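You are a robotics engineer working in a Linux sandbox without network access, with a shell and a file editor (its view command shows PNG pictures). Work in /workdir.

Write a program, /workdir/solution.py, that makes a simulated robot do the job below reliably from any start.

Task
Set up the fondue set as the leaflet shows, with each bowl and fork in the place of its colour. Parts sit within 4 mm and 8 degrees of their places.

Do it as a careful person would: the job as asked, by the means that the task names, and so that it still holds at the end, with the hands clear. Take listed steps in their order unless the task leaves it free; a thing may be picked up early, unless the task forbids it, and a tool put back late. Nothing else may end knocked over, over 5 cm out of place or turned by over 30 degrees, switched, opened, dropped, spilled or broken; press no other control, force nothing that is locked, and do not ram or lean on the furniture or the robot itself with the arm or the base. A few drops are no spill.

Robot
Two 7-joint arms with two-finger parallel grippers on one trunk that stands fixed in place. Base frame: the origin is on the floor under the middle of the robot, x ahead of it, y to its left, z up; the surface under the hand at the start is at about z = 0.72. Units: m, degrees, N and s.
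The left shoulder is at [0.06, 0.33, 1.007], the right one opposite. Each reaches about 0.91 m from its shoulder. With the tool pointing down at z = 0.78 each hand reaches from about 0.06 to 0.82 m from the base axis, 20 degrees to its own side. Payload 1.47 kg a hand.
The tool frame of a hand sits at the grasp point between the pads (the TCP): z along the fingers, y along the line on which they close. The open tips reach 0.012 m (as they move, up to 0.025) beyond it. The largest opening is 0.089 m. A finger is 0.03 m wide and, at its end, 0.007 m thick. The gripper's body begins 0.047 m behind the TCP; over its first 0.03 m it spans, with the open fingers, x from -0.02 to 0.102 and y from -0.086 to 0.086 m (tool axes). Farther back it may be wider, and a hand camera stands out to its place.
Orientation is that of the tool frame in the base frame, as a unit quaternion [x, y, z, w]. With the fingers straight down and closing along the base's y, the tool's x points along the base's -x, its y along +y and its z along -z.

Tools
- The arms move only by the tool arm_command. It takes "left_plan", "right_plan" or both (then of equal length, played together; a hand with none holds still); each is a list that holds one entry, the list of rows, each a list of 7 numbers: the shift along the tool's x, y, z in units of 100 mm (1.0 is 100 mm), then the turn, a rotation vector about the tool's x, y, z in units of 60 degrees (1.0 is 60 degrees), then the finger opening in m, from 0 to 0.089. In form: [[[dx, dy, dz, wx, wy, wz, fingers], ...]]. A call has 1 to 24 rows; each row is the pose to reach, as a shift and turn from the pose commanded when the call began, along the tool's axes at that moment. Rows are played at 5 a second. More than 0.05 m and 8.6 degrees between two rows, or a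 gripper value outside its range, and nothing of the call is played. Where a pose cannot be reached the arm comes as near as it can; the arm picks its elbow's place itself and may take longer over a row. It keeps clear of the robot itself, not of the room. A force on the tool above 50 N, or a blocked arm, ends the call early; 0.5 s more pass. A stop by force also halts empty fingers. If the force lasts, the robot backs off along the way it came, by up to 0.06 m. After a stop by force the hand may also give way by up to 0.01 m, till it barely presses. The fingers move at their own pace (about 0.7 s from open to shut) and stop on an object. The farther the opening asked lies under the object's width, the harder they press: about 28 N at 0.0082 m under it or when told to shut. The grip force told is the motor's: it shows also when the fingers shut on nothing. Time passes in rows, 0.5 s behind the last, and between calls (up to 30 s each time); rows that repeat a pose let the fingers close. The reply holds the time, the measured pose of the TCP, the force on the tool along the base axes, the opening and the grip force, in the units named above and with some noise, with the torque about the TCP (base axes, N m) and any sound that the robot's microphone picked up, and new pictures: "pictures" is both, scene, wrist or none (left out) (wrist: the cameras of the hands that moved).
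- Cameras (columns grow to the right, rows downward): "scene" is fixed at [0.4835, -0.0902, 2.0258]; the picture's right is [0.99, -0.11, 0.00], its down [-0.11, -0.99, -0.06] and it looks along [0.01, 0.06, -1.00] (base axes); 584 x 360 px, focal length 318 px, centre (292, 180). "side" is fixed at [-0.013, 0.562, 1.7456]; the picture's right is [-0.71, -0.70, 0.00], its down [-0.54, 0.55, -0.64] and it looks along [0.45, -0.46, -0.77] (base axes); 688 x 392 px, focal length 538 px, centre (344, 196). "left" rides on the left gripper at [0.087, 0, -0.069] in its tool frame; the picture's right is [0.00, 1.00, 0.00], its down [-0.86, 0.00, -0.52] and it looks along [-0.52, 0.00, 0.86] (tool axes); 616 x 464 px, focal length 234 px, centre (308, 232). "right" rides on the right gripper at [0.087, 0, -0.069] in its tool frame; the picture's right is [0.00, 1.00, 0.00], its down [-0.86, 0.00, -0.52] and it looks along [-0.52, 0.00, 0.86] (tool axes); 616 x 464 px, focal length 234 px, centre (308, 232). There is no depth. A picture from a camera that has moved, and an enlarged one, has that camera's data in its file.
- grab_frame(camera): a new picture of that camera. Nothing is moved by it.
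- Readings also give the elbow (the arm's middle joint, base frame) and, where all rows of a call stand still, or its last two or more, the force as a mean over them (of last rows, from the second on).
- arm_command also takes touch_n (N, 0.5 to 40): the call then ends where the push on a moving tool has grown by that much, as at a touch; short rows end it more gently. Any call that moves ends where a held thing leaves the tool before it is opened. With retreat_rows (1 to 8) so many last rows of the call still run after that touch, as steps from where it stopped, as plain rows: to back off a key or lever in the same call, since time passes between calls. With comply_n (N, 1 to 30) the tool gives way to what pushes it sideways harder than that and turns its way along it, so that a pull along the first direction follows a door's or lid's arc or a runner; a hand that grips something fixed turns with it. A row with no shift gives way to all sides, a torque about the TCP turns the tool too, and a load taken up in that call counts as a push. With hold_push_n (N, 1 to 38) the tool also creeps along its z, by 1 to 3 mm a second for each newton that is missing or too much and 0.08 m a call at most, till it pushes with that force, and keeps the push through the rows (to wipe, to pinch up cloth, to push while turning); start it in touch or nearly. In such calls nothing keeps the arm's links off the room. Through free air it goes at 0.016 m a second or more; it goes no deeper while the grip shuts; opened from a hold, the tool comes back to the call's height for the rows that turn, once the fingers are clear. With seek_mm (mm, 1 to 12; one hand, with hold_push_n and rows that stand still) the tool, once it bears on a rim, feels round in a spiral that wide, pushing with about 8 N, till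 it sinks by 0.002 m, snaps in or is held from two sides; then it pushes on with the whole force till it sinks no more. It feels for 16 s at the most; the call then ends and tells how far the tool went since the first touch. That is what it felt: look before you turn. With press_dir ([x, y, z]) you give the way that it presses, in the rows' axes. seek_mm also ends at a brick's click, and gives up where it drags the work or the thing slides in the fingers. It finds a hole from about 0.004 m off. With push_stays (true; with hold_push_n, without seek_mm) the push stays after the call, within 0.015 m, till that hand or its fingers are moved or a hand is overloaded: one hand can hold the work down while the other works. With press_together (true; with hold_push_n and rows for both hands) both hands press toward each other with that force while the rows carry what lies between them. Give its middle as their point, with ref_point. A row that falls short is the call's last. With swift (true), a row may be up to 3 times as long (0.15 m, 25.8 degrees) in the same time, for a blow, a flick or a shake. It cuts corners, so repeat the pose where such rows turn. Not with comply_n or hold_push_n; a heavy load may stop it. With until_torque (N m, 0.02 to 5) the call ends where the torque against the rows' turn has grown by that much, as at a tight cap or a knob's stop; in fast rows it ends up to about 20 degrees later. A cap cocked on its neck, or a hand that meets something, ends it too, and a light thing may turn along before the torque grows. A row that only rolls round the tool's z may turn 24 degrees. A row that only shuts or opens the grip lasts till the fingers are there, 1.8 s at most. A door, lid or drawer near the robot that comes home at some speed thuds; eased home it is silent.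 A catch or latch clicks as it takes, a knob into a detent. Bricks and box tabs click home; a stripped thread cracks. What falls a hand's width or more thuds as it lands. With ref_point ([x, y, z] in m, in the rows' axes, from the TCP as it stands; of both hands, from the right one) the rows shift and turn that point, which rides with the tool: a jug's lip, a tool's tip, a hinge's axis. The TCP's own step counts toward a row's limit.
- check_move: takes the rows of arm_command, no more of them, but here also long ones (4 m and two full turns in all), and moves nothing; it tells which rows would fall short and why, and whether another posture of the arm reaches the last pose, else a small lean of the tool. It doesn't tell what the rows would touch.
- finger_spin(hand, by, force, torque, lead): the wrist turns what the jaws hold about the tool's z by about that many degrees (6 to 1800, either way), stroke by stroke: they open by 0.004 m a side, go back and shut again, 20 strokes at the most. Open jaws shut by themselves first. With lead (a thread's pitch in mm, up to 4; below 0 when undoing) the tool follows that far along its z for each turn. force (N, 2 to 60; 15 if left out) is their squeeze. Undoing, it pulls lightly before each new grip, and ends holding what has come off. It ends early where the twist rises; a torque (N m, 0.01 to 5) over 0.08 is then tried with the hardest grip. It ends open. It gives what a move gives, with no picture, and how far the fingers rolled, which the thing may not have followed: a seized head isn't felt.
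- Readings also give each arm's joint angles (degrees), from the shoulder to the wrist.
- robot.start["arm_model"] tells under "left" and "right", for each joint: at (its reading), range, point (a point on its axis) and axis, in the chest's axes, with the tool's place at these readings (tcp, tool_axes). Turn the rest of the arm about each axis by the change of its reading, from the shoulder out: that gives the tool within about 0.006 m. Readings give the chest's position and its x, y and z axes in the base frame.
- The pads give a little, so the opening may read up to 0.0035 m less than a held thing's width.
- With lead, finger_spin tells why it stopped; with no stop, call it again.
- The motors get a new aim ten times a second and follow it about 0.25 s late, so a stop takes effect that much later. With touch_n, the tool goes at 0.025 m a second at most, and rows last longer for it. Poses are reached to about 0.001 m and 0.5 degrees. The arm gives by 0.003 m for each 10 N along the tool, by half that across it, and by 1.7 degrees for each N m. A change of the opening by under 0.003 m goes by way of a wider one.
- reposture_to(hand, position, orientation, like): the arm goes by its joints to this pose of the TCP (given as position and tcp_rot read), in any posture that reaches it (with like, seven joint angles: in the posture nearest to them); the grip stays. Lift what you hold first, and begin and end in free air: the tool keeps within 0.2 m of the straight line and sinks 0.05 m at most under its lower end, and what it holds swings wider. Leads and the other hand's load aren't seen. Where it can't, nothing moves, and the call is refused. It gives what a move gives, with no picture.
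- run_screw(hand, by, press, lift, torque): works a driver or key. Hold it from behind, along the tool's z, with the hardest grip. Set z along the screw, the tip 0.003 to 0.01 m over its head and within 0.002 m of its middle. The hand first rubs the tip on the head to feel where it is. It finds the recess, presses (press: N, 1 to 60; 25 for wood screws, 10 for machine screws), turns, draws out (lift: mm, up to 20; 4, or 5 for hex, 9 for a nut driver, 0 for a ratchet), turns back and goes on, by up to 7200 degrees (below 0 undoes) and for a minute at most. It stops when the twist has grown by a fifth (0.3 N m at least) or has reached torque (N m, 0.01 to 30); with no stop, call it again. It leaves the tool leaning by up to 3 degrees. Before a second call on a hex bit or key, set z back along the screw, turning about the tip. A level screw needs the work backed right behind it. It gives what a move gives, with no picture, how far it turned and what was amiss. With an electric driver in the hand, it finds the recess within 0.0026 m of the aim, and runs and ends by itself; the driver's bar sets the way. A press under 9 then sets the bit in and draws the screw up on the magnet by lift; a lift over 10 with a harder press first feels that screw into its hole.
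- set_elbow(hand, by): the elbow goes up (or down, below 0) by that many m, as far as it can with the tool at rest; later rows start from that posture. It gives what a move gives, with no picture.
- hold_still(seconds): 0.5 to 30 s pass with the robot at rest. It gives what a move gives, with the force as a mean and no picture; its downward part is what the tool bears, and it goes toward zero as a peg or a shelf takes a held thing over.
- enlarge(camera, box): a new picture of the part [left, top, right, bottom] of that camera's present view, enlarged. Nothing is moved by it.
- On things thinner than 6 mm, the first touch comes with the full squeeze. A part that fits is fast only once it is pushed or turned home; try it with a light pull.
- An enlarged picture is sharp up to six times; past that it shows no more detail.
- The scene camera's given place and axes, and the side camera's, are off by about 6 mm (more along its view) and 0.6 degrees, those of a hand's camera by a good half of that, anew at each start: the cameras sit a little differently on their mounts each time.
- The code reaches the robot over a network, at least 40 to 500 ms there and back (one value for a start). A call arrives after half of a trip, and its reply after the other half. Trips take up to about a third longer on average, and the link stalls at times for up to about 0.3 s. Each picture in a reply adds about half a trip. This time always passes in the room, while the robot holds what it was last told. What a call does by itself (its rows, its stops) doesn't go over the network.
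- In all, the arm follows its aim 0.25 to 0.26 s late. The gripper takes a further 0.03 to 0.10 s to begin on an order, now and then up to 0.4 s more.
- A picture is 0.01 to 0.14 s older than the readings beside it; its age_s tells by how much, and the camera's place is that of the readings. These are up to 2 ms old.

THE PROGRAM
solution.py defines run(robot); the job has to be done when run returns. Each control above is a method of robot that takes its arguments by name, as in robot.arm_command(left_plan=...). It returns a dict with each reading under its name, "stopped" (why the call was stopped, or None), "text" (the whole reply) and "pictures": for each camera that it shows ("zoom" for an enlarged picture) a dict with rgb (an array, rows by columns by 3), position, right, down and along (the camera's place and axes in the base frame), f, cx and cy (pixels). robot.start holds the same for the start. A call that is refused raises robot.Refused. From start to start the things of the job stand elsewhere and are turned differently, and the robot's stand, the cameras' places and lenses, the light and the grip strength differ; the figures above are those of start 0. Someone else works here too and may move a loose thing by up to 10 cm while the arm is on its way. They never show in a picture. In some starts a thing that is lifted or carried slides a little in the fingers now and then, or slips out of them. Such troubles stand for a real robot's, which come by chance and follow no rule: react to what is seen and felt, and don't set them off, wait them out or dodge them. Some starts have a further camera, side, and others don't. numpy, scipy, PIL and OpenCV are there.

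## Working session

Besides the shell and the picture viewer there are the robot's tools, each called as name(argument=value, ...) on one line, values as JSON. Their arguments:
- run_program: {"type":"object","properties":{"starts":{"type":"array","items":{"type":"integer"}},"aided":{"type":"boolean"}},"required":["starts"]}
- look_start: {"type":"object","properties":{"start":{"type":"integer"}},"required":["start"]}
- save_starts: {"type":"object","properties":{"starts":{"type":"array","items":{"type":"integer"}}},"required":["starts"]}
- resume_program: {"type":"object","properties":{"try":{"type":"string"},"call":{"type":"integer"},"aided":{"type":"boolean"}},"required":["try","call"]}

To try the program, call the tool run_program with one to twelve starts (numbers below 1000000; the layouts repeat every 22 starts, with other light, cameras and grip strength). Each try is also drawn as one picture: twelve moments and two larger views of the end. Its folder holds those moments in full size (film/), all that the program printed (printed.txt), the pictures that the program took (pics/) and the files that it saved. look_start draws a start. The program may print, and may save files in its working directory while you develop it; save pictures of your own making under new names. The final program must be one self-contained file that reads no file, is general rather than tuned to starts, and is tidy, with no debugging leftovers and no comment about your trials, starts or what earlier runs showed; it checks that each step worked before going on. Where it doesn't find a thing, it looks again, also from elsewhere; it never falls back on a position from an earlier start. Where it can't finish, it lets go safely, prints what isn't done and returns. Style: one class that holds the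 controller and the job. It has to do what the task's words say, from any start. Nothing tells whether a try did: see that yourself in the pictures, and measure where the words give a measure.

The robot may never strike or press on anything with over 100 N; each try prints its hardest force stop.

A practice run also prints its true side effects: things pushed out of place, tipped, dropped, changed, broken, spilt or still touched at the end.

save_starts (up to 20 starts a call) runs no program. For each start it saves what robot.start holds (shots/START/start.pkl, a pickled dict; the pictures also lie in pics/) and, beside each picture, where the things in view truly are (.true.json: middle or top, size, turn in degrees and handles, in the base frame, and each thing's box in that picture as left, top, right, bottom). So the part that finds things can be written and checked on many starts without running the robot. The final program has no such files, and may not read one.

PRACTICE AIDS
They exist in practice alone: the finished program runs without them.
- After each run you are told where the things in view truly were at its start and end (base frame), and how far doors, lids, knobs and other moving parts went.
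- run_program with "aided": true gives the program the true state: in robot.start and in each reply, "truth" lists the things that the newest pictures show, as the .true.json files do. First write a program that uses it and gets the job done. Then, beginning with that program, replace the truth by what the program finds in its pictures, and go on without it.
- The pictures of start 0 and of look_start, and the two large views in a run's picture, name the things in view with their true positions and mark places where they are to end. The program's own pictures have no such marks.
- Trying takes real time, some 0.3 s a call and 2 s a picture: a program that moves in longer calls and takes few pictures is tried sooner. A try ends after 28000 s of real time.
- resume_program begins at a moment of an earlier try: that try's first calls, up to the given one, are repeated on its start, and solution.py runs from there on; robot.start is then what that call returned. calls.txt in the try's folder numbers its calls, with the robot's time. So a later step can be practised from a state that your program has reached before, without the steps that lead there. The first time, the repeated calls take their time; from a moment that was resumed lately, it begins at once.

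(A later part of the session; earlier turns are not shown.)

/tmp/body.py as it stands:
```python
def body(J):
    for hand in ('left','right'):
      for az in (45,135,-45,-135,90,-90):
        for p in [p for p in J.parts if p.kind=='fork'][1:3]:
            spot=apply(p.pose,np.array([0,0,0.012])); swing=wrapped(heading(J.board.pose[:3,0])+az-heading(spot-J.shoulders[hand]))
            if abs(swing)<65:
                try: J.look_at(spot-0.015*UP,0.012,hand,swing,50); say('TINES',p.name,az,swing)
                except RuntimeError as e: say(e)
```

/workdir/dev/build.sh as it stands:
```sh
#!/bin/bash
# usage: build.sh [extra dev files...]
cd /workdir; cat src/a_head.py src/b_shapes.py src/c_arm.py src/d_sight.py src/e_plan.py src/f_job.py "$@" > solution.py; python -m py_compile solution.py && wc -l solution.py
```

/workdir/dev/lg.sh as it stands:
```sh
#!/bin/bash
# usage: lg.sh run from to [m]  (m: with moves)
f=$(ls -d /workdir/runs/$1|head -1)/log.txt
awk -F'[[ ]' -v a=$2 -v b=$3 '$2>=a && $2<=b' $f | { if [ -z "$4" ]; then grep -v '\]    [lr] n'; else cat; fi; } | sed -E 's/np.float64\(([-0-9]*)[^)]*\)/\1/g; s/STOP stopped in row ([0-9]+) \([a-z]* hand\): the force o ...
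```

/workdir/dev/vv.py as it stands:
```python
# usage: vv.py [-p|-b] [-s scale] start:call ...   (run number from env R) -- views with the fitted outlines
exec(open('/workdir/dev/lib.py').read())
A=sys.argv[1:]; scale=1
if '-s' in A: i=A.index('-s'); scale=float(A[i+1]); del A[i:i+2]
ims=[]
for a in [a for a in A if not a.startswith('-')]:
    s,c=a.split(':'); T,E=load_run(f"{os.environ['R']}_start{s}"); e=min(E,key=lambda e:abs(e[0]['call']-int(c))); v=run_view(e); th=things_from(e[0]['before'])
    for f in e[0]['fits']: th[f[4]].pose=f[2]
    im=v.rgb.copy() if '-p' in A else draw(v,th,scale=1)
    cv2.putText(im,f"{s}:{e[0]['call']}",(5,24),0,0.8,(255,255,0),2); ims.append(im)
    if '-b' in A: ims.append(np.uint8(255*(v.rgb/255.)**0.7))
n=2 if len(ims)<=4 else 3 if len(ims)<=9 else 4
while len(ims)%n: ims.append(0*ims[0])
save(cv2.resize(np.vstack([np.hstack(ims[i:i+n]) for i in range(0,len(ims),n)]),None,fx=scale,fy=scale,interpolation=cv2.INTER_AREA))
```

```bash
cd /workdir; dev/build.sh; export OMP_NUM_THREADS=1; grep -h RESULT runs/024_*/log.txt | sed 's/^\[[0-9]* [0-9]*s\] RESULT //' | sed -E 's/^(red|green|blue|yellow) //' | awk '{k=$1; if($1=="tea"){k="tea"; r=$4; n=$6} else {r=$3; n=$5}; a[k]=a[k]" "r":"n} END{for(k in a) print k, a[k]}'; python dev/drops.py 024 all | cut -c1-260
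```

```text
1728 solution.py
leg  ok:171 ok:57 ok:593 ok:47 ok:26 ok:46 ok:48 ok:43 ok:51 ok:49 ok:46 ok:28 ok:45
ring  ok:26 ok:26 FAIL:385 ok:26
pot  ok:30 ok:34 FAIL:289
cup  ok:29 ok:47 ok:30 ok:14 FAIL:1112
tea  ok:942 ok:26 ok:30 ok:34
fork  ok:84 ok:110 ok:92 ok:85 FAIL:265 FAIL:152 ok:76 ok:77 ok:46 ok:47 ok:81 ok:56 FAIL:588 FAIL:721 FAIL:107 FAIL:98
132:63 cup fall 0.10 moved 0.04 [0.371, -0.435, 0.737] brd [-168 -336   17] t14 ok +1-0 {}
132:292 blue fork fall 0.14 ? FAIL +2-0 {'right hand cannot get clear': 8, 'board is not where it was': 1}
132:339 green fork fall 0.14 moved 0.06 [0.555, 0.115, 0.726] brd [  8 216   6] t90 FAIL +1-0 {'board is not where it was': 1, 'right hand cannot get clear': 4}
135:58 cup fall 0.05 moved 0.07 [0.548, -0.387, 0.751] brd [307 -77  31] t90 ok +1-1 {}
135:123 tea light fall 0.06 moved 0.00 [0.625, -0.08, 0.756] brd [ 0  0 36] t0 ok +5-38 {'cup cannot be measured': 1, 'grip on cup missed': 1, 'cup does not go where it sho': 5, 'cup does not come free': 2, 'cup is not where it was': 1, 'no hand can bring cup 
135:1074 leg fall 0.05 moved 0.02 [0.687, -0.097, 0.75] brd [17 63 30] t90 ok +6-0 {'grip on missed': 5, 'is not where it was': 5}
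135:1265 leg fall 0.05 ? ok +2-2 {'no hand can bring to its pla': 1}
135:1339 leg fall 0.05 moved 0.01 [0.509, 0.105, 0.73] brd [-186 -114   10] t99 ok +5-4 {'is not where it was': 2, 'no hand can bring to its pla': 2}
135:2371 ring fall 0.09 moved 0.04 [0.686, -0.332, 0.744] brd [248  65  24] t0 ok +1-0 {}
135:2508 blue fork fall 0.14 ? ok +1-0 {'grip on missed': 1}
135:2737 pot fall 0.11 moved 0.05 [0.466, -0.097, 0.75] brd [  10 -153   30] t14 ok +1-0 {}
137:79 tea light fall 0.06 moved 0.05 [0.545, -0.358, 0.736] brd [-324   35   16] t0 ok +1-0 {}
137:140 leg fall 0.05 ? ok +1-1 {}
137:200 leg fall 0.09 ? ok +1-0 {}
137:369 blue fork fall 0.17 ? ok +2-1 {'no hand can bring to its pla': 1, 'board is not where it was': 1}
137:493 green fork fall 0.14 moved 0.09 [0.587, 0.017, 0.815] brd [54 23 95] t90 ok +1-0 {'left hand found no way': 1}
137:649 pot fall 0.21 moved 0.03 [0.366, -0.221, 0.755] brd [-201  224   35] t12 ok +1-0 {}
140:128 leg fall 0.13 moved 0.10 [0.501, 0.126, 0.734] brd [-73 260  14] t90 ok +1-0 {}
140:191 ring fall 0.10 moved 0.03 [0.631, -0.226, 0.745] brd [  32 -100   25] t13 ok +1-0 {}
140:335 green fork fall 0.14 moved 0.03 [0.674, 0.015, 0.727] brd [ 92 138   7] t90 FAIL +13-3 {'no hand can bring to its pla': 8, 'board is not where it was': 1, 'no hand can bring red fork t': 4}
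140:381 yellow fork fall 0.14 moved 0.06 [0.601, 0.126, 0.735] brd [ 27 253  15] t90 ok +1-0 {'board is not where it was': 1}
140:480 red fork fall 0.14 moved 0.04 [0.68, 0.1, 0.735] brd [104 222  15] t90 FAIL +12-3 {'no hand can bring to its pla': 8, 'no hand can bring green fork': 4}
143:88 tea light fall 0.05 moved 0.02 [0.373, -0.133, 0.728] brd [ 105 -159    8] t0 ok +1-0 {}
143:132 leg fall 0.05 moved 0.01 [0.566, 0.051, 0.75] brd [-81  31  30] t90 ok +1-0 {}
143:196 leg fall 0.05 ? ok +1-1 {}
143:274 ring fall 0.11 moved 0.02 [0.507, -0.086, 0.759] brd [ 57 -26  39] t11 FAIL +0-36 {}
143:1152 green fork fall 0.14 moved 0.05 [0.637, -0.007, 0.83] brd [-24 105 110] t0 ok +1-1 {}
143:1246 yellow fork fall 0.14 moved 0.17 [0.402, 0.084, 0.727] brd [-110 -133    7] t90 ok +1-0 {}
146:65 cup fall 0.15 moved 0.04 [0.283, -0.391, 0.732] brd [269 382  12] t0 ok +1-0 {}
146:110 tea light fall 0.15 moved 0.03 [0.391, -0.518, 0.728] brd [175 520   8] t0 ok +1-0 {}
146:159 leg fall 0.05 moved 0.01 [0.515, -0.044, 0.75] brd [ 3 61 30] t90 ok +1-0 {}
146:243 leg fall 0.05 ? ok +2-0 {'no hand can bring to its pla': 1}
146:481 blue fork fall 0.14 ? ok +1-0 {'board is not where it was': 1}
146:542 green fork fall 0.14 moved 0.27 [0.585, -0.278, 0.744] brd [-43 300  24] t88 ok +1-0 {'board is not where it was': 1}
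146:701 yellow fork fall 0.14 moved 0.05 [0.475, 0.108, 0.75] brd [ 27 -94  30] t90 ok +2-0 {}
148:58 cup fall 0.05 moved 0.00 [0.697, -0.131, 0.744] brd [-1 -1 24] t0 ok +1-0 {}
148:106 leg fall 0.05 moved 0.02 [0.641, -0.021, 0.75] brd [113  46  30] t90 ok +1-0 {}
148:346 blue fork fall 0.14 ? FAIL +11-22 {'no hand can bring to its pla': 8, 'board is not where it was': 1, 'yellow fork is not where it ': 2, 'grip on yellow fork missed': 1}
148:392 green fork fall 0.14 moved 0.13 [0.564, 0.064, 0.749] brd [204 116  29] t89 ok +1-0 {}
148:464 yellow fork fall 0.14 moved 0.05 [0.579, 0.184, 0.735] brd [323  91  15] t90 FAIL +6-40 {'board is not where it was': 1, 'is not where it was': 2, 'grip on missed': 1, 'no hand can bring blue fork ': 4}
148:1205 pot fall 0.08 moved 0.04 [0.58, -0.482, 0.758] brd [-342  144   38] t0 FAIL +1-0 {'does not go where it should': 8}
151:64 cup fall 0.09 moved 0.07 [0.347, -0.317, 0.756] brd [ 281 -175   36] t100 FAIL +12-48 {'is not where it was': 2, 'no hand can bring to its pla': 10}
151:1212 leg fall 0.05 moved 0.02 [0.461, 0.022, 0.75] brd [-52 -47  30] t90 ok +1-0 {}
151:1256 leg fall 0.05 moved 0.03 [0.365, 0.09, 0.726] brd [-125 -140    6] t90 ok +1-0 {}
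151:1316 ring fall 0.09 moved 0.04 [0.556, -0.273, 0.743] brd [246  36  23] t10 ok +1-0 {}
151:1498 yellow fork fall 0.14 moved 0.01 [0.676, 0.09, 0.727] brd [-112  170    7] t90 FAIL +12-0 {'no hand can bring to its pla': 8, 'no hand can bring red fork t': 4}
151:1543 red fork fall 0.14 moved 0.07 [0.604, 0.16, 0.742] brd [-185  101   22] t96 FAIL +12-0 {'no hand can bring to its pla': 8, 'no hand can bring yellow for': 4}
```

```bash
cd /workdir && W=175 dev/lg.sh 024_start132 292 366 m | cut -c1-175 | head -90
```

```text
292 l n7 at [0.605 .256 1.0053] [-84.8 10.1 -0.3] miss [0.5 -0. -0.4] 0.2 w 32.9 F [0.0, -0.1, 0.3] el 4 heard=thud 
292 DROP blue fork [0.605 0.255 0.936] foot 0.858
293 hold_still None
294 l n5 at [.604 .256 1.0059] [-84.9 10.1 -0.2] miss [0. 0. 0.] 0.0 w 0.1 F [-0.6, -0.4, -0.1] el 2 
294 PRINT Setback: the blue fork slipped out of the fingers.
295 l n16 at [.565 .260 1.0399] [-8.1 10.1 0.1] miss [0.6 0.4 -0.4] 0.3 w 88.4 F [-0.9, 0.1, -0.1] el 2 
297 l n15 at [.585 .122 .892] [-88.3 19.9 0.2] miss [-0.3 -1.1 0.6] 0.3 w 88.4 F [0.6, -0.1, 0.4] el 5 
299 l n24 at [.522 .003 .891] [31.6 19.8 0.3] miss [0.8 -0.5 -0.2] 0.3 w 88.4 F [-0.4, -0.5, 0.3] el 28 
300 blue fork OK 0.74 moved [.587 .040 .743] tilt 102.8
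300 spot_anyhow blue fork True
300 PLAN blue fork right lean 80 width 13 cost 2.61 to ('board', (72, 105, 32), 210)
301 l n24 at [.344 0.512 1.1] [28.6 1.3 -0.3] miss [0.1 4.1 -2.4] 0.4 w 88.4 F [0.7, 0.1, -0.6] el 192 
302 l n4 at [.329 .548 1.1207] [29.9 0.1 -0.] miss [-0.4 -1.7 0.7] 0.1 w 88.4 F [-0.1, -0.1, 0.3] el 201 
303 r n24 at [.523 .076 .866] [80.4 -2.9 -9.1] miss [-1. 0.1 0.5] 0.3 w 26.8 F [0.3, 0.6, 0.0] el 34 
304 r n4 at [.532 .103 .829] [83.6 -2.8 -10.2] miss [-0.6 0.6 -0.] 0.6 w 26.8 F [0.4, -0.4, -0.1] el 35 
306 r n4 at [.582 .097 .817] [83.3 -3. -9.6] miss [0.2 -0.2 -0.4] 0.2 w 26.8 F [0.1, 0.1, 0.9] el 33 
307 blue fork OK 0.85 moved [0.3 0.4 -0.3] [.587 .041 .743] tilt 102.1
307 PLAN blue fork right lean 80 width 13 cost 2.63 to ('board', (72, 105, 32), 210)
308 r n6 at [.534 0.104 .828] [83.2 -2. -9.7] miss [0.4 0.1 -0.5] 0.2 w 26.8 F [0.2, 0.5, -0.6] el 37 
310 r n4 at [.581 .097 .817] [82.8 -2.3 -10.1] miss [-0.9 -0.4 0.6] 0.4 w 26.8 F [0.2, 1.1, -0.1] el 33 
311 blue fork OK 0.86 moved [0. -0.4 -0.4] [.587 .040 .742] tilt 102.6
312 r n4 T4 at [.591 .097 .797] [82.6 -2.5 -5.3] miss [0.3 0.1 -0.6] 0.5 w 26.8 F [1.1, -0.3, -0.9] el 31 
313 r n6 T4 at [.596 .095 .748] [82.1 -2.9 -5.6] miss [0.3 -0.9 0.] 0.3 w 26.8 F [-0.2, 0.0, -0.5] el 32 
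314 r n3 at [.596 .095 .748] [82.1 -2.9 -5.6] miss [-0.1 0.1 0.1] 0.0 w 12.8 F [0.3, 0.0, -0.7] el 33 
315 r n6 T20 at [.596 .095 .793] [82.1 -2.9 -5.6] miss [0.2 0.1 -0.] 0.0 w 12.8 F [-0.3, -0.5, 0.8] el 33 
315 PRINT Setback: the right hand cannot get clear.
315 DONE blue fork
315 PLAN blue fork right lean 80 width 13 cost 1.97 to ('board', (24, 105, 32), 60)
316 r n24 T4 at [.596 .096 .748] [82.1 -2.9 -5.7] miss [0.2 0.4 195.] 0.2 w 12.8 F [0.5, -0.4, 0.0] el 29 TOUCH r6
317 r n3 at [.596 .096 .748] [82.1 -2.9 -5.7] miss [0. 0. 0.] 0.0 w 26.3 F [-1.0, 0.3, -0.4] el 29 
318 r n9 T15 at [.589 .097 .817] [82.1 -2.9 -5.7] miss [0. 0.1 -1.] 0.0 w 26.3 F [-0.2, -0.2, 0.2] el 30 
319 r n24 at [.350 -.496 1.098] [-17.6 0.1 -0.3] miss [-0.8 -0.6 0.1] 0.3 w 26.3 F [-0.1, 0.6, 0.1] el 31 
320 r n5 at [.329 -.549 1.1198] [-29.9 -0.3 0.1] miss [-0.6 0.5 -0.2] 0.3 w 26.3 F [-0.7, 0.2, 0.2] el 38 
321 r n24 at [.377 -.089 1.0021] [-15.2 34.8 -0.3] miss [1.9 -0.8 -1.6] 0.3 w 88.4 F [0.2, 0.4, -0.3] el 198 
322 r n6 at [.381 -.027 .988] [-17.6 39.9 -0.1] miss [0.3 1.1 -0.] 0.1 w 88.4 F [-0.8, -0.3, -0.8] el 216 
324 set_elbow 0.079 None el 216 -> 58 tool moved 0.2
325 r n24 at [.485 -.233 .988] [68.5 39.1 0.2] miss [-1.2 -0.7 -0.3] 0.3 w 88.4 F [0.1, 0.4, -0.2] el 187 
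326 r n4 at [.491 -.242 .988] [72.4 39.9 -0.4] miss [0.1 -0.1 0.2] 0.4 w 88.4 F [-0.1, -0.8, -0.4] el 195 
327 board OK 0.81 moved [-0.2 -0.7 -0.] [.543 -.080 0.779] tilt 0.0 | err [0.3 -0.7 -0.] t 0
327 ring OK 0.77 moved [-0.1 -0.3 0.] [.543 -.101 0.804] tilt 0.0 | err [0.6 -1.3 0.] t 0
327 seat ring board True
327 blue bowl OK 0.75 moved [0.1 0.2 -0.1] [.653 -.145 .753] tilt 0.1 | err [-0.4 -0.5 0.1] t 0
327 seat blue bowl board True
327 green bowl OK 0.74 moved [0.1 0. -0.1] [.656 -.061 .753] tilt 0.1 | err [0.1 -0.2 0.1] t 0
327 seat green bowl board True
327 yellow bowl OK 0.93 moved [0.4 -0.5 -0.2] [.432 -.056 .753] tilt 0.0 | err [0.5 -1.2 0.1] t 0
327 seat yellow bowl board True
327 red bowl OK 0.85 moved [0. -0.1 -0.1] [.430 -0.14 .753] tilt 0.0 | err [0.6 -1. 0.1] t 0
327 seat red bowl board True
327 PLAN green fork left lean -0 width 13 cost 0.53 to ('board', (24, 105, 32), 180)
328 set_elbow 0.061 None el 195 -> 64 tool moved 0.4
329 r n20 at [.330 -.550 1.1205] [-30. 0.1 -0.2] miss [0.7 -0.5 0.5] 0.2 w 88.4 F [-0.1, -0.1, 0.6] el 43 
330 set_elbow 0.052 None el 196 -> 62 tool moved 0.5
331 l n19 at [.596 .169 .976] [-60. -0.1 0.2] miss [-0.3 0.3 -0.] 0.2 w 26.9 F [0.0, 0.3, 0.5] el 4 
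333 l n4 at [.640 .195 .957] [-59.9 0.2 -0.1] miss [0.5 0.9 0.7] 0.3 w 26.9 F [0.0, -0.3, -0.5] el 6 
334 green fork OK 0.83 moved [-0.5 -0.6 0.2] [.639 .193 .824] tilt 0.0 | err [-0.2 -1.1 0.2] t 0
334 seat green fork rack False
335 l n4 T4 at [.639 .193 0.936] [-60. -0.2 0.] miss [-0.2 -0.8 -0.9] 0.2 w 26.9 F [0.0, 0.0, 0.3] el 5 
336 l n6 T4 at [.639 .194 0.891] [-60. -0.2 0.] miss [-0.5 0.4 0.1] 0.2 w 26.9 F [-0.2, 0.9, 0.6] el 7 
337 l n3 at [.639 .194 .891] [-60. -0.2 0.1] miss [0.3 0. 0.2] 0.1 w 12.6 F [1.5, -0.2, -0.3] el 7 
338 l n13 T20 at [.639 .194 1.0023] [-60. -0.2 0.] miss [-0.2 0.2 0.1] 0.1 w 12.6 F [0.2, 0.8, -0.8] el 5 
339 l n12 at [.613 .124 1.0054] [-27.4 0.1 -0.1] miss [0.3 -0. 0.9] 0.2 w 32.7 F [-0.7, -0.9, -0.2] el 8 heard=thud 
339 DROP green fork [0.614 0.124 0.938] foot 0.860
340 hold_still None
341 l n5 at [.613 .124 1.0051] [-27.5 0.1 -0.1] miss [0. 0. -0.1] 0.0 w 0.1 F [0.4, 1.3, -0.2] el 8 
341 PRINT Setback: the green fork slipped out of the fingers.
342 l n5 at [.576 0.138 1.0397] [-20.3 9.9 0.] miss [-0.5 0. -0.6] 0.1 w 88.6 F [-0.2, 1.0, 0.0] el 3 
344 l n13 at [.518 .209 .855] [-68.5 30.3 0.3] miss [0.4 -0.5 -0.5] 0.4 w 88.6 F [0.1, 0.3, -0.1] el 2 
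346 l n24 at [.460 0.044 .913] [36.3 29.7 0.5] miss [0.2 -0.1 -0.1] 0.6 w 88.6 F [0.1, -0.2, 0.2] el 14 
347 l n2 at [.460 .044 .915] [36.5 30.1 -0.3] miss [0.3 0. 1.3] 0.3 w 88.6 F [-0.4, 0.1, 0.0] el 15 
348 green fork OK 0.79 moved [.554 .114 0.727] tilt 90.0 | err [-0.2 -0.9 1.] t 90
348 spot_anyhow green fork True
348 PLAN green fork right lean -90 width 13 cost 2.02 to ('board', (24, 105, 32), 300)
349 l n24 at [.340 .511 1.1035] [30.1 2.3 -0.2] miss [0.5 0.3 -0.8] 0.2 w 88.6 F [-0.1, 0.4, 0.2] el 120 
350 l n4 at [.329 .550 1.1202] [29.7 0.1 0.2] miss [-0.3 0.2 0.2] 0.4 w 88.6 F [-0.1, -0.1, 0.1] el 118 
351 r n24 at [.474 .130 .830] [34.4 0.1 -9.9] miss [0.7 1.3 2.4] 0.2 w 27.2 F [-0.4, 0.0, -0.5] el 50 
352 r n3 at [0.473 .128 .801] [34.8 -0.2 -9.9] miss [-0.5 -0.5 0.3] 0.3 w 27.2 F [0.5, -0.4, -0.3] el 54 
354 r n4 at [.500 .088 .789] [34.3 0.2 -10.2] miss [-1.1 0.5 -0.3] 0.4 w 27.2 F [0.5, -0.8, 0.5] el 53 
355 green fork OK 0.84 moved [0.2 0.3 0.4] [0.555 .114 .727] tilt 90.2 | err [-0. -0.6 1.5] t 90
356 r n3 T4 at [.504 .083 .770] [34.6 0.1 -8.8] miss [0.3 -1.2 0.2] 0.1 w 27.2 F [0.5, 0.1, -1.1] el 54 
357 r n4 T4 at [.505 .082 .747] [34.6 0.1 -8.8] miss [-0.4 0.1 -0.6] 0.1 w 27.2 F [0.5, -0.4, 0.3] el 52 TOUCH r4
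358 r n3 at [.505 .082 .747] [34.6 0.1 -8.8] miss [-0.2 0. 0.] 0.0 w 12.8 F [0.7, -0.1, -0.3] el 52 
359 r n6 T20 at [.506 .082 .792] [34.6 0.1 -8.8] miss [0.7 0.3 -0.3] 0.0 w 12.8 F [0.1, -0.1, -0.1] el 52 
360 r n24 at [.508 .017 .967] [95.1 -27.3 -2.9] miss [0.3 -0.4 0.2] 0.3 w 12.8 F [-0.6, 0.2, -0.2] el 42 
361 r n20 at [0.557 .021 1.0003] [-82.4 -89.7 149.7] miss [-0.9 0.5 0.3] 0.4 w 12.8 F [-0.8, -0.5, 0.2] el 25 
362 green fork OK 0.44 moved [1.6 1.3 0.1] [0.57 0.005 .941] tilt 0.4 | err [-0. 0. -0.2] t 0
362 board FAILED 0.00 moved [0. 0. 0.] [.543 -.080 0.779] tilt 0.0 | err [0.3 -0.7 -0.] t 0
362 PRINT Setback: the board is not where it was.
362 PRINT Setback: the right hand cannot get clear.
362 DONE green fork
```

```bash
cd /workdir && export OMP_NUM_THREADS=1; for a in "140 335 380" "140 480 520" "148 346 392" "151 1498 1520" "151 1543 1560" "151 64 100"; do set -- $a; echo == $a; W=140 dev/lg.sh 024_start$1 $2 $3 | grep -v "set_elbow\|hold_still\|^[0-9]* seat\|bowl OK\|leg OK\|ring OK" | head -9; done
```

```text
== 140 335 380
335 DROP green fork [0.642 0.003 0.94] foot 0.862
337 PRINT Setback: the green fork slipped out of the fingers.
343 green fork OK 0.52 moved [.676 .013 .713] tilt 84.1 | err [2.3 -1.4 -13.4] t 90
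343 spot_anyhow green fork True
343 PRINT Setback: no hand can bring the green fork to its place.
349 green fork OK 0.50 moved [.676 .013 .712] tilt 83.3 | err [2.1 -1.3 -14.3] t 90
349 spot_anyhow green fork True
349 PRINT Setback: no hand can bring the green fork to its place.
356 green fork OK 0.52 moved [0.678 .012 .710] tilt 85.2 | err [4. -2.2 -16.2] t 90
== 140 480 520
480 DROP red fork [0.651 0.068 0.936] foot 0.858
482 PRINT Setback: the red fork slipped out of the fingers.
488 red fork OK 0.66 moved [.679 .099 .734] tilt 89.8 | err [-0.5 -0.1 -0.5] t 90
488 spot_anyhow red fork True
488 PRINT Setback: no hand can bring the red fork to its place.
494 red fork OK 0.71 moved [.680 .098 .729] tilt 87.3 | err [0.2 -1.2 -5.6] t 90
494 spot_anyhow red fork True
494 PRINT Setback: no hand can bring the red fork to its place.
500 red fork OK 0.67 moved [.679 .099 .734] tilt 89.7 | err [-0.5 -0.1 -0.9] t 90
== 148 346 392
346 DROP blue fork [0.674 0.094 0.937] foot 0.859
348 PRINT Setback: the blue fork slipped out of the fingers.
354 blue fork OK 0.77 moved [.680 .056 .731] tilt 93.1
354 spot_anyhow blue fork True
354 PRINT Setback: no hand can bring the blue fork to its place.
360 blue fork OK 0.77 moved [.679 .056 .731] tilt 93.4
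360 spot_anyhow blue fork True
360 PRINT Setback: no hand can bring the blue fork to its place.
367 blue fork OK 0.77 moved [.680 .056 .730] tilt 92.9
== 151 1498 1520
1498 DROP yellow fork [0.68 0.094 0.94] foot 0.862
1500 PRINT Setback: the yellow fork slipped out of the fingers.
1506 yellow fork OK 0.75 moved [.676 0.09 .726] tilt 90.1 | err [0.8 0. -0.8] t 90
1506 spot_anyhow yellow fork True
1506 PRINT Setback: no hand can bring the yellow fork to its place.
1512 yellow fork OK 0.72 moved [.676 .090 .724] tilt 90.6 | err [0.8 0.5 -2.2] t 90
1512 spot_anyhow yellow fork True
1512 PRINT Setback: no hand can bring the yellow fork to its place.
1519 yellow fork OK 0.74 moved [.676 0.09 .726] tilt 90.3 | err [0.8 0. -0.9] t 90
== 151 1543 1560
1543 DROP red fork [0.617 0.092 0.942] foot 0.864
1545 PRINT Setback: the red fork slipped out of the fingers.
1551 red fork OK 0.69 moved [.603 .160 .742] tilt 96.0 | err [-0.6 0.5 0.1] t 96
1551 spot_anyhow red fork True
1551 PRINT Setback: no hand can bring the red fork to its place.
1557 red fork OK 0.68 moved [.603 .160 .741] tilt 95.9 | err [-0.6 0.5 -0.4] t 96
1557 spot_anyhow red fork True
1557 PRINT Setback: no hand can bring the red fork to its place.
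== 151 64 100
64 DROP cup [0.394 -0.269 0.826] foot 0.811
66 PRINT Setback: the cup slipped out of the fingers.
75 cup FAILED 0.00 moved [.337 -.326 .714] tilt 177.0 | err [-9.8 -9.3 -41.2] t 100
83 cup FAILED 0.01 moved [.311 -0.236 .852] tilt 89.7 | err [-35.5 81. 96.7] t 100
91 cup FAILED 0.11 moved [.309 -.237 .819] tilt 117.0 | err [-37.3 79.3 63.3] t 100
91 spot_anyhow cup False
```

```bash
cd /workdir && export OMP_NUM_THREADS=1; R=024 python dev/vv.py -p -s 0.85 140:339 140:484 148:350 151:1502 151:1547 151:68 143:278 135:127 148:1209
```

```text
(no output)
```

View /tmp/m.png

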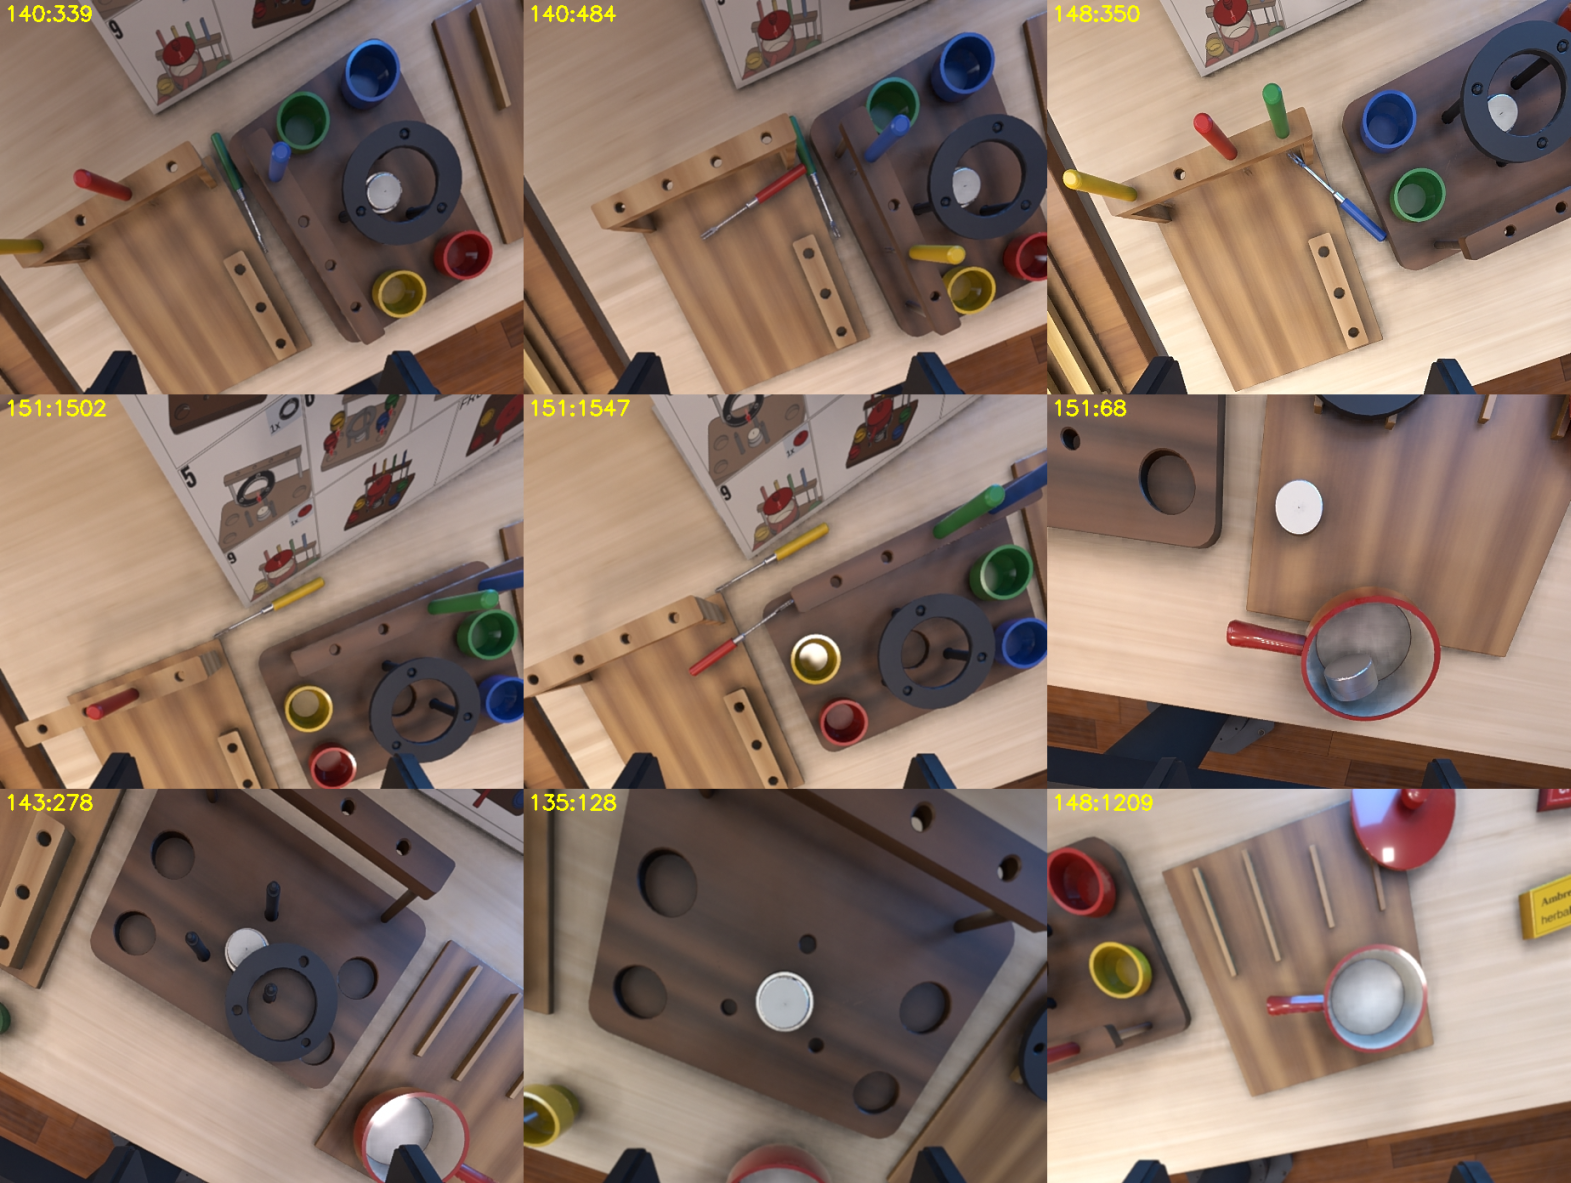

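```bash
cd /workdir && W=150 dev/lg.sh 024_start135 1074 1130 m | grep -v "set_elbow\|hold_still\|^[0-9]* seat\| n[0-9]* at.*w 88" | head -40; echo; W=150 dev/lg.sh 024_start135 1339 1935 | grep -v "set_elbow\|hold_still\|^[0-9]* seat\|False" | head -40; cat dev/mkexp.py
```

```text
1074 r n15 at [.666 -.078 .838] [-30.1 30. 0.5] miss [-0.1 -0.8 0.4] 0.5 w 31.5 F [0.1, 0.5, -0.8] el 143 
1074 DROP leg [0.671 -0.081 0.808] foot 0.769
1076 r n5 at [.666 -.078 .838] [-30. 30. 0.5] miss [0. -0. 0.] 0.0 w 0.0 F [0.6, 0.2, -0.4] el 143 
1076 PRINT Setback: the leg slipped out of the fingers.
1078 r n12 at [.593 -.110 .956] [22.3 20. -0.1] miss [1.2 1.8 0.8] 0.1 w 89.0 F [0.1, -0.6, 0.0] el 3 
1080 r n14 at [.608 -0.032 .876] [-39.6 29.8 -0.2] miss [-0.5 -0.6 -0.5] 0.3 w 89.0 F [0.0, 0.1, 0.1] el 19 
1082 r n24 at [.645 -.188 .876] [65.3 29.8 -0.3] miss [1.3 1.6 -0.5] 0.4 w 89.0 F [-0.1, -0.8, -0.1] el 87 
1083 r n2 at [.643 -.190 .877] [65.7 30.2 -0.1] miss [-1. -0.5 0.2] 0.4 w 89.0 F [0.5, -0.2, -0.5] el 89 
1084 leg OK 0.84 moved [0.687 -.096 .751] tilt 88.8 | err [0. 0.4 1.2] t 90
1084 spot_anyhow leg True
1084 PLAN leg right lean -0 width 76 cost 2.88 to [0.557 -0.289 0.734]
1085 r n14 at [.655 -.053 0.828] [20.8 20. -1.6] miss [1. 0.7 -1.1] 0.3 w 89.0 F [-0.1, 0.7, 1.1] el 8 
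1087 r n6 at [0.671 -.099 .808] [20.5 19.8 -1.1] miss [-0.5 2.1 -1.4] 0.3 w 89.0 F [0.7, -0.7, 0.4] el 11 
1088 leg OK 0.81 moved [0.4 0. -0.7] [.687 -.096 .750] tilt 90.4 | err [0.4 0.5 0.5] t 90
1089 r n4 T4 at [.672 -.105 .790] [20.5 20.2 0.4] miss [-0.3 -2.9 1.7] 0.3 w 89.0 F [0.4, -0.7, -0.7] el 14 
1090 r n4 T4 at [.672 -.102 .767] [20.6 20.2 0.4] miss [0.5 -0. 0.8] 0.4 w 89.0 F [-0.2, -0.7, -0.1] el 18 
1091 r n3 at [.673 -.101 0.772] [20.3 20.3 0.6] miss [0.8 0.7 4.7] 0.4 w 0.0 F [-1.0, 0.6, 6.4] el 19 
1093 r n5 T15 at [.671 -.104 .804] [20.3 19.8 0.3] miss [-1.2 -2.2 -4.2] 0.2 w 88.4 F [-0.3, -0.3, 0.3] el 14 
1093 PRINT Setback: the grip on the leg missed.
1093 PLAN leg left lean -0 width 76 cost 3.32 to [0.533 0.303 0.734]
1100 leg FAILED 0.20 moved [3.7 3.4 -0.2] [.691 -.093 .750] tilt 82.6 | err [-0.8 -20.1 0.3] t 90
1100 PRINT Setback: the leg is not where it was.
1107 leg OK 0.88 moved [.692 -.073 .749] tilt 89.8 | err [0.3 -0.1 -0.9] t 90
1107 spot_anyhow leg True
1107 PLAN leg left lean -0 width 76 cost 3.35 to [0.533 0.303 0.734]
1112 leg OK 0.76 moved [-0.2 -0.4 1.] [.692 -.073 .750] tilt 90.1 | err [0.1 -0.5 0.1] t 90
1113 l n3 T4 at [0.677 -.079 .791] [-1.578e+02 -3.000e+01 -1.000e-01] miss [0.7 0.7 2.3] 0.1 w 88.6 F [-0.1, -0.7, -0.5] el 12 
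1114 l n4 T4 at [.675 -.080 .768] [-1.578e+02 -3.000e+01 -1.000e-01] miss [-0.8 -0.5 0.8] 0.1 w 88.6 F [-0.6, -0.3, -0.4] el 11 
1115 l n3 at [.676 -.079 .772] [-157.6 -30.3 0.3] miss [1.2 0.6 4.1] 0.5 w 0.1 F [-1.4, 1.6, 6.0] el 12 
1117 l n5 T15 at [.675 -.078 .805] [-158. -30. -0.3] miss [-0.9 1.7 -3.7] 0.1 w 88.8 F [-0.6, 0.5, 0.5] el 12 
1117 PRINT Setback: the grip on the leg missed.
1117 PLAN leg left lean -0 width 76 cost 3.56 to [0.533 0.303 0.734]
1122 leg FAILED 0.36 moved [5.4 -1.3 -1.4] [.697 -.074 .748] tilt 88.9 | err [9.5 -27.8 -1.3] t 90
1122 PRINT Setback: the leg is not where it was.
1129 leg OK 0.89 moved [.688 -.046 .748] tilt 89.8 | err [0.6 0.5 -1.1] t 90
1129 spot_anyhow leg True
1129 PLAN leg right lean -0 width 76 cost 2.68 to [0.536 -0.295 0.734]

1339 DROP leg [0.516 0.1 0.806] foot 0.768
1341 PRINT Setback: the leg slipped out of the fingers.
1348 leg OK 0.88 moved [.515 .110 .730] tilt 82.1 | err [6.2 5.5 0.9] t 99
1348 spot_anyhow leg True
1348 PLAN leg left lean 50 width 12 cost 2.88 to ('board', (40, -23, 12), 220)
1353 leg OK 0.89 moved [-0.7 0.2 1.2] [.514 .110 .732] tilt 80.9 | err [5.6 5.7 2.1] t 99
1360 leg OK 0.64 moved [0.5 -1.7 -0.4] [.602 -.125 .808] tilt 0.5 | err [-0.9 0.2 8.6] t 180
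1360 board OK 0.67 moved [0. 0.1 -0.] [.643 -.080 0.779] tilt 0.0 | err [0.6 -0.3 0.] t 0
1369 leg OK 0.66 moved [-0.2 -0. 2.] [.600 -.122 .809] tilt 7.5 | err [-3.5 -1.4 8.9] t 169
1369 board OK 0.67 moved [-0.2 0.1 -0.] [.643 -.080 0.779] tilt 0.0 | err [0.3 -0.2 0.] t 0
1371 leg OK 0.65 moved [0.2 0. -0.5] [.600 -.120 .805] tilt 0.1 | err [-2.1 -0.8 8.9] t 176
1371 board OK 0.68 moved [-0.1 0.2 -0.] [.643 -0.08 0.779] tilt 0.0 | err [0.2 -0. 0.] t 0
1377 set_in True left 7.8
1382 leg OK 0.52 moved [0.3 0.4 8.] [.600 -.120 .778] tilt 0.3 | err [0.1 0.5 8.2] t 179
1382 PLAN leg left lean 10 width 12 cost 0.05 to ('board', (40, -23, 12), 220)
1386 leg OK 0.67 moved [0. -0.2 -2.6] [.600 -.120 .775] tilt 0.4 | err [0.1 0.3 5.6] t 179
1392 leg OK 0.57 moved [-1.3 1.1 -2.9] [.599 -.119 .804] tilt 0.6 | err [-0.2 1.3 2.2] t 180
1392 board OK 0.76 moved [0. 0.1 0.] [.643 -0.08 0.779] tilt 0.0 | err [0.2 0. 0.] t 0
1396 set_in True left 2.2
1401 leg OK 0.69 moved [0. 0.3 5.2] [.599 -.120 .775] tilt 0.0 | err [-0.1 0.5 5.4] t 180
1401 PLAN leg left lean 10 width 12 cost 0.05 to ('board', (40, -23, 12), 220)
1405 leg OK 0.72 moved [-0. -0.1 0.4] [.599 -.120 .775] tilt 0.0 | err [-0.1 0.4 5.8] t 180
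1411 leg OK 0.55 moved [-1. 1.1 -3.4] [.598 -.119 .802] tilt 0.3 | err [-0.1 1.3 2.9] t 180
1411 board OK 0.77 moved [0.2 -0. -0.] [.643 -0.08 0.779] tilt 0.0 | err [0.4 0. 0.] t 0
1415 set_in True left 2.4
1420 leg OK 0.46 moved [-4. 3.3 7.8] [.596 -.117 0.778] tilt 0.2 | err [-0.9 1.5 8.] t 174
1420 PLAN leg left lean 10 width 12 cost 0.05 to ('board', (40, -23, 12), 220)
1424 leg OK 0.66 moved [0.7 -0.8 -3.5] [.596 -.118 .774] tilt 6.1 | err [-0.2 0.7 4.5] t 174
1430 leg OK 0.55 moved [-0.9 0.3 -0.9] [.599 -0.122 .806] tilt 0.1 | err [-0.8 0. 3.6] t 179
1430 board OK 0.76 moved [-0.3 -0. 0.] [.643 -0.08 0.779] tilt 0.0 | err [0.1 0. 0.] t 0
1436 set_in True left 3.2
1441 leg OK 0.69 moved [0.3 -0.2 5.3] [.600 -.121 .775] tilt 0.0 | err [0.1 -0.1 5.4] t 180
1441 PLAN leg left lean 10 width 12 cost 0.05 to ('board', (40, -23, 12), 220)
1445 leg OK 0.70 moved [0.3 -0. 0.6] [.600 -.121 0.776] tilt 0.0 | err [0.4 -0.1 6.] t 180
1451 leg OK 0.53 moved [-1.4 1.3 -3.6] [.599 -.119 .803] tilt 0.2 | err [-0.6 0.8 2.4] t 180
1451 board OK 0.77 moved [0.1 -0.1 -0.] [.643 -.080 0.779] tilt 0.0 | err [0.3 -0.1 0.] t 0
1455 set_in True left 2.1
1460 leg OK 0.70 moved [0.4 0.3 6.] [.600 -.120 .776] tilt 0.0 | err [0.4 0.3 6.1] t 180
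1460 PLAN leg left lean 10 width 12 cost 0.05 to ('board', (40, -23, 12), 220)
1464 leg OK 0.71 moved [-0.6 0.1 -1.3] [.599 -.120 .774] tilt 0.0 | err [-0.3 0.4 4.8] t 180
# usage: mkexp.py run call body.py -> /tmp/exp.py : restores the job's state of that moment, then runs body(J)
import pickle,sys,numpy as np
T=pickle.load(open(f'/workdir/runs/{sys.argv[1]}/trace.pkl','rb')); c=int(sys.argv[2]); V=T['views']
v=next((v for v in V if v['call']>c),None); snap=v['before'] if v else T['end']; hand=[v for v in V if v['call']<=c][-1]['hand']
S=pickle.load(open('/workdir/shots/0/start.pkl','rb'))
z=[v for v in V if v['call']<=c]
import json,glob,os
def first_pic(h):
    i=[k for k,v in enumerate(V) if v['hand']==h][0]
    return i
lens={h:json.load(open(glob.glob(f'/workdir/runs/{sys.argv[1]}/pics/000_{h}.json')[0])) for h in ('left','right')}
print(f'''
_SNAP={[None if e[3] is None else e[3].tolist() for e in snap]}
_MOUNTS={ {h:m.tolist() for h,m in T['mounts'].items()} }
_MODEL={S['arm_model']!r}
{open(sys.argv[3]).read()}
def run(robot):
    pics={{h:robot.grab_frame(camera=h)['pictures'][h] for h in HANDS}}
    start={{**robot.hold_still(seconds=0.5),'pictures':pics,'arm_model':_MODEL}}
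    P=Proxy(robot); P.__dict__['start']=start
    J=_state.job=FondueSetter(P); J.mounts={{h:np.array(m) for h,m in _MOUNTS.items()}}; J.active={hand!r}
    for t,p in zip(J.things,_SNAP): t.pose=None if p is None else np.array(p)
    for p in J.parts:
        if p.pose is not None: J.note_seat(p)
    try: body(J)
    except Exception: say(traceback.format_exc()); _print(traceback.format_exc()[-600:])
    finally: pickle.dump(dict(views=_views,end=snapshot(J),mounts=J.mounts),open('trace.pkl','wb'))
''')
```

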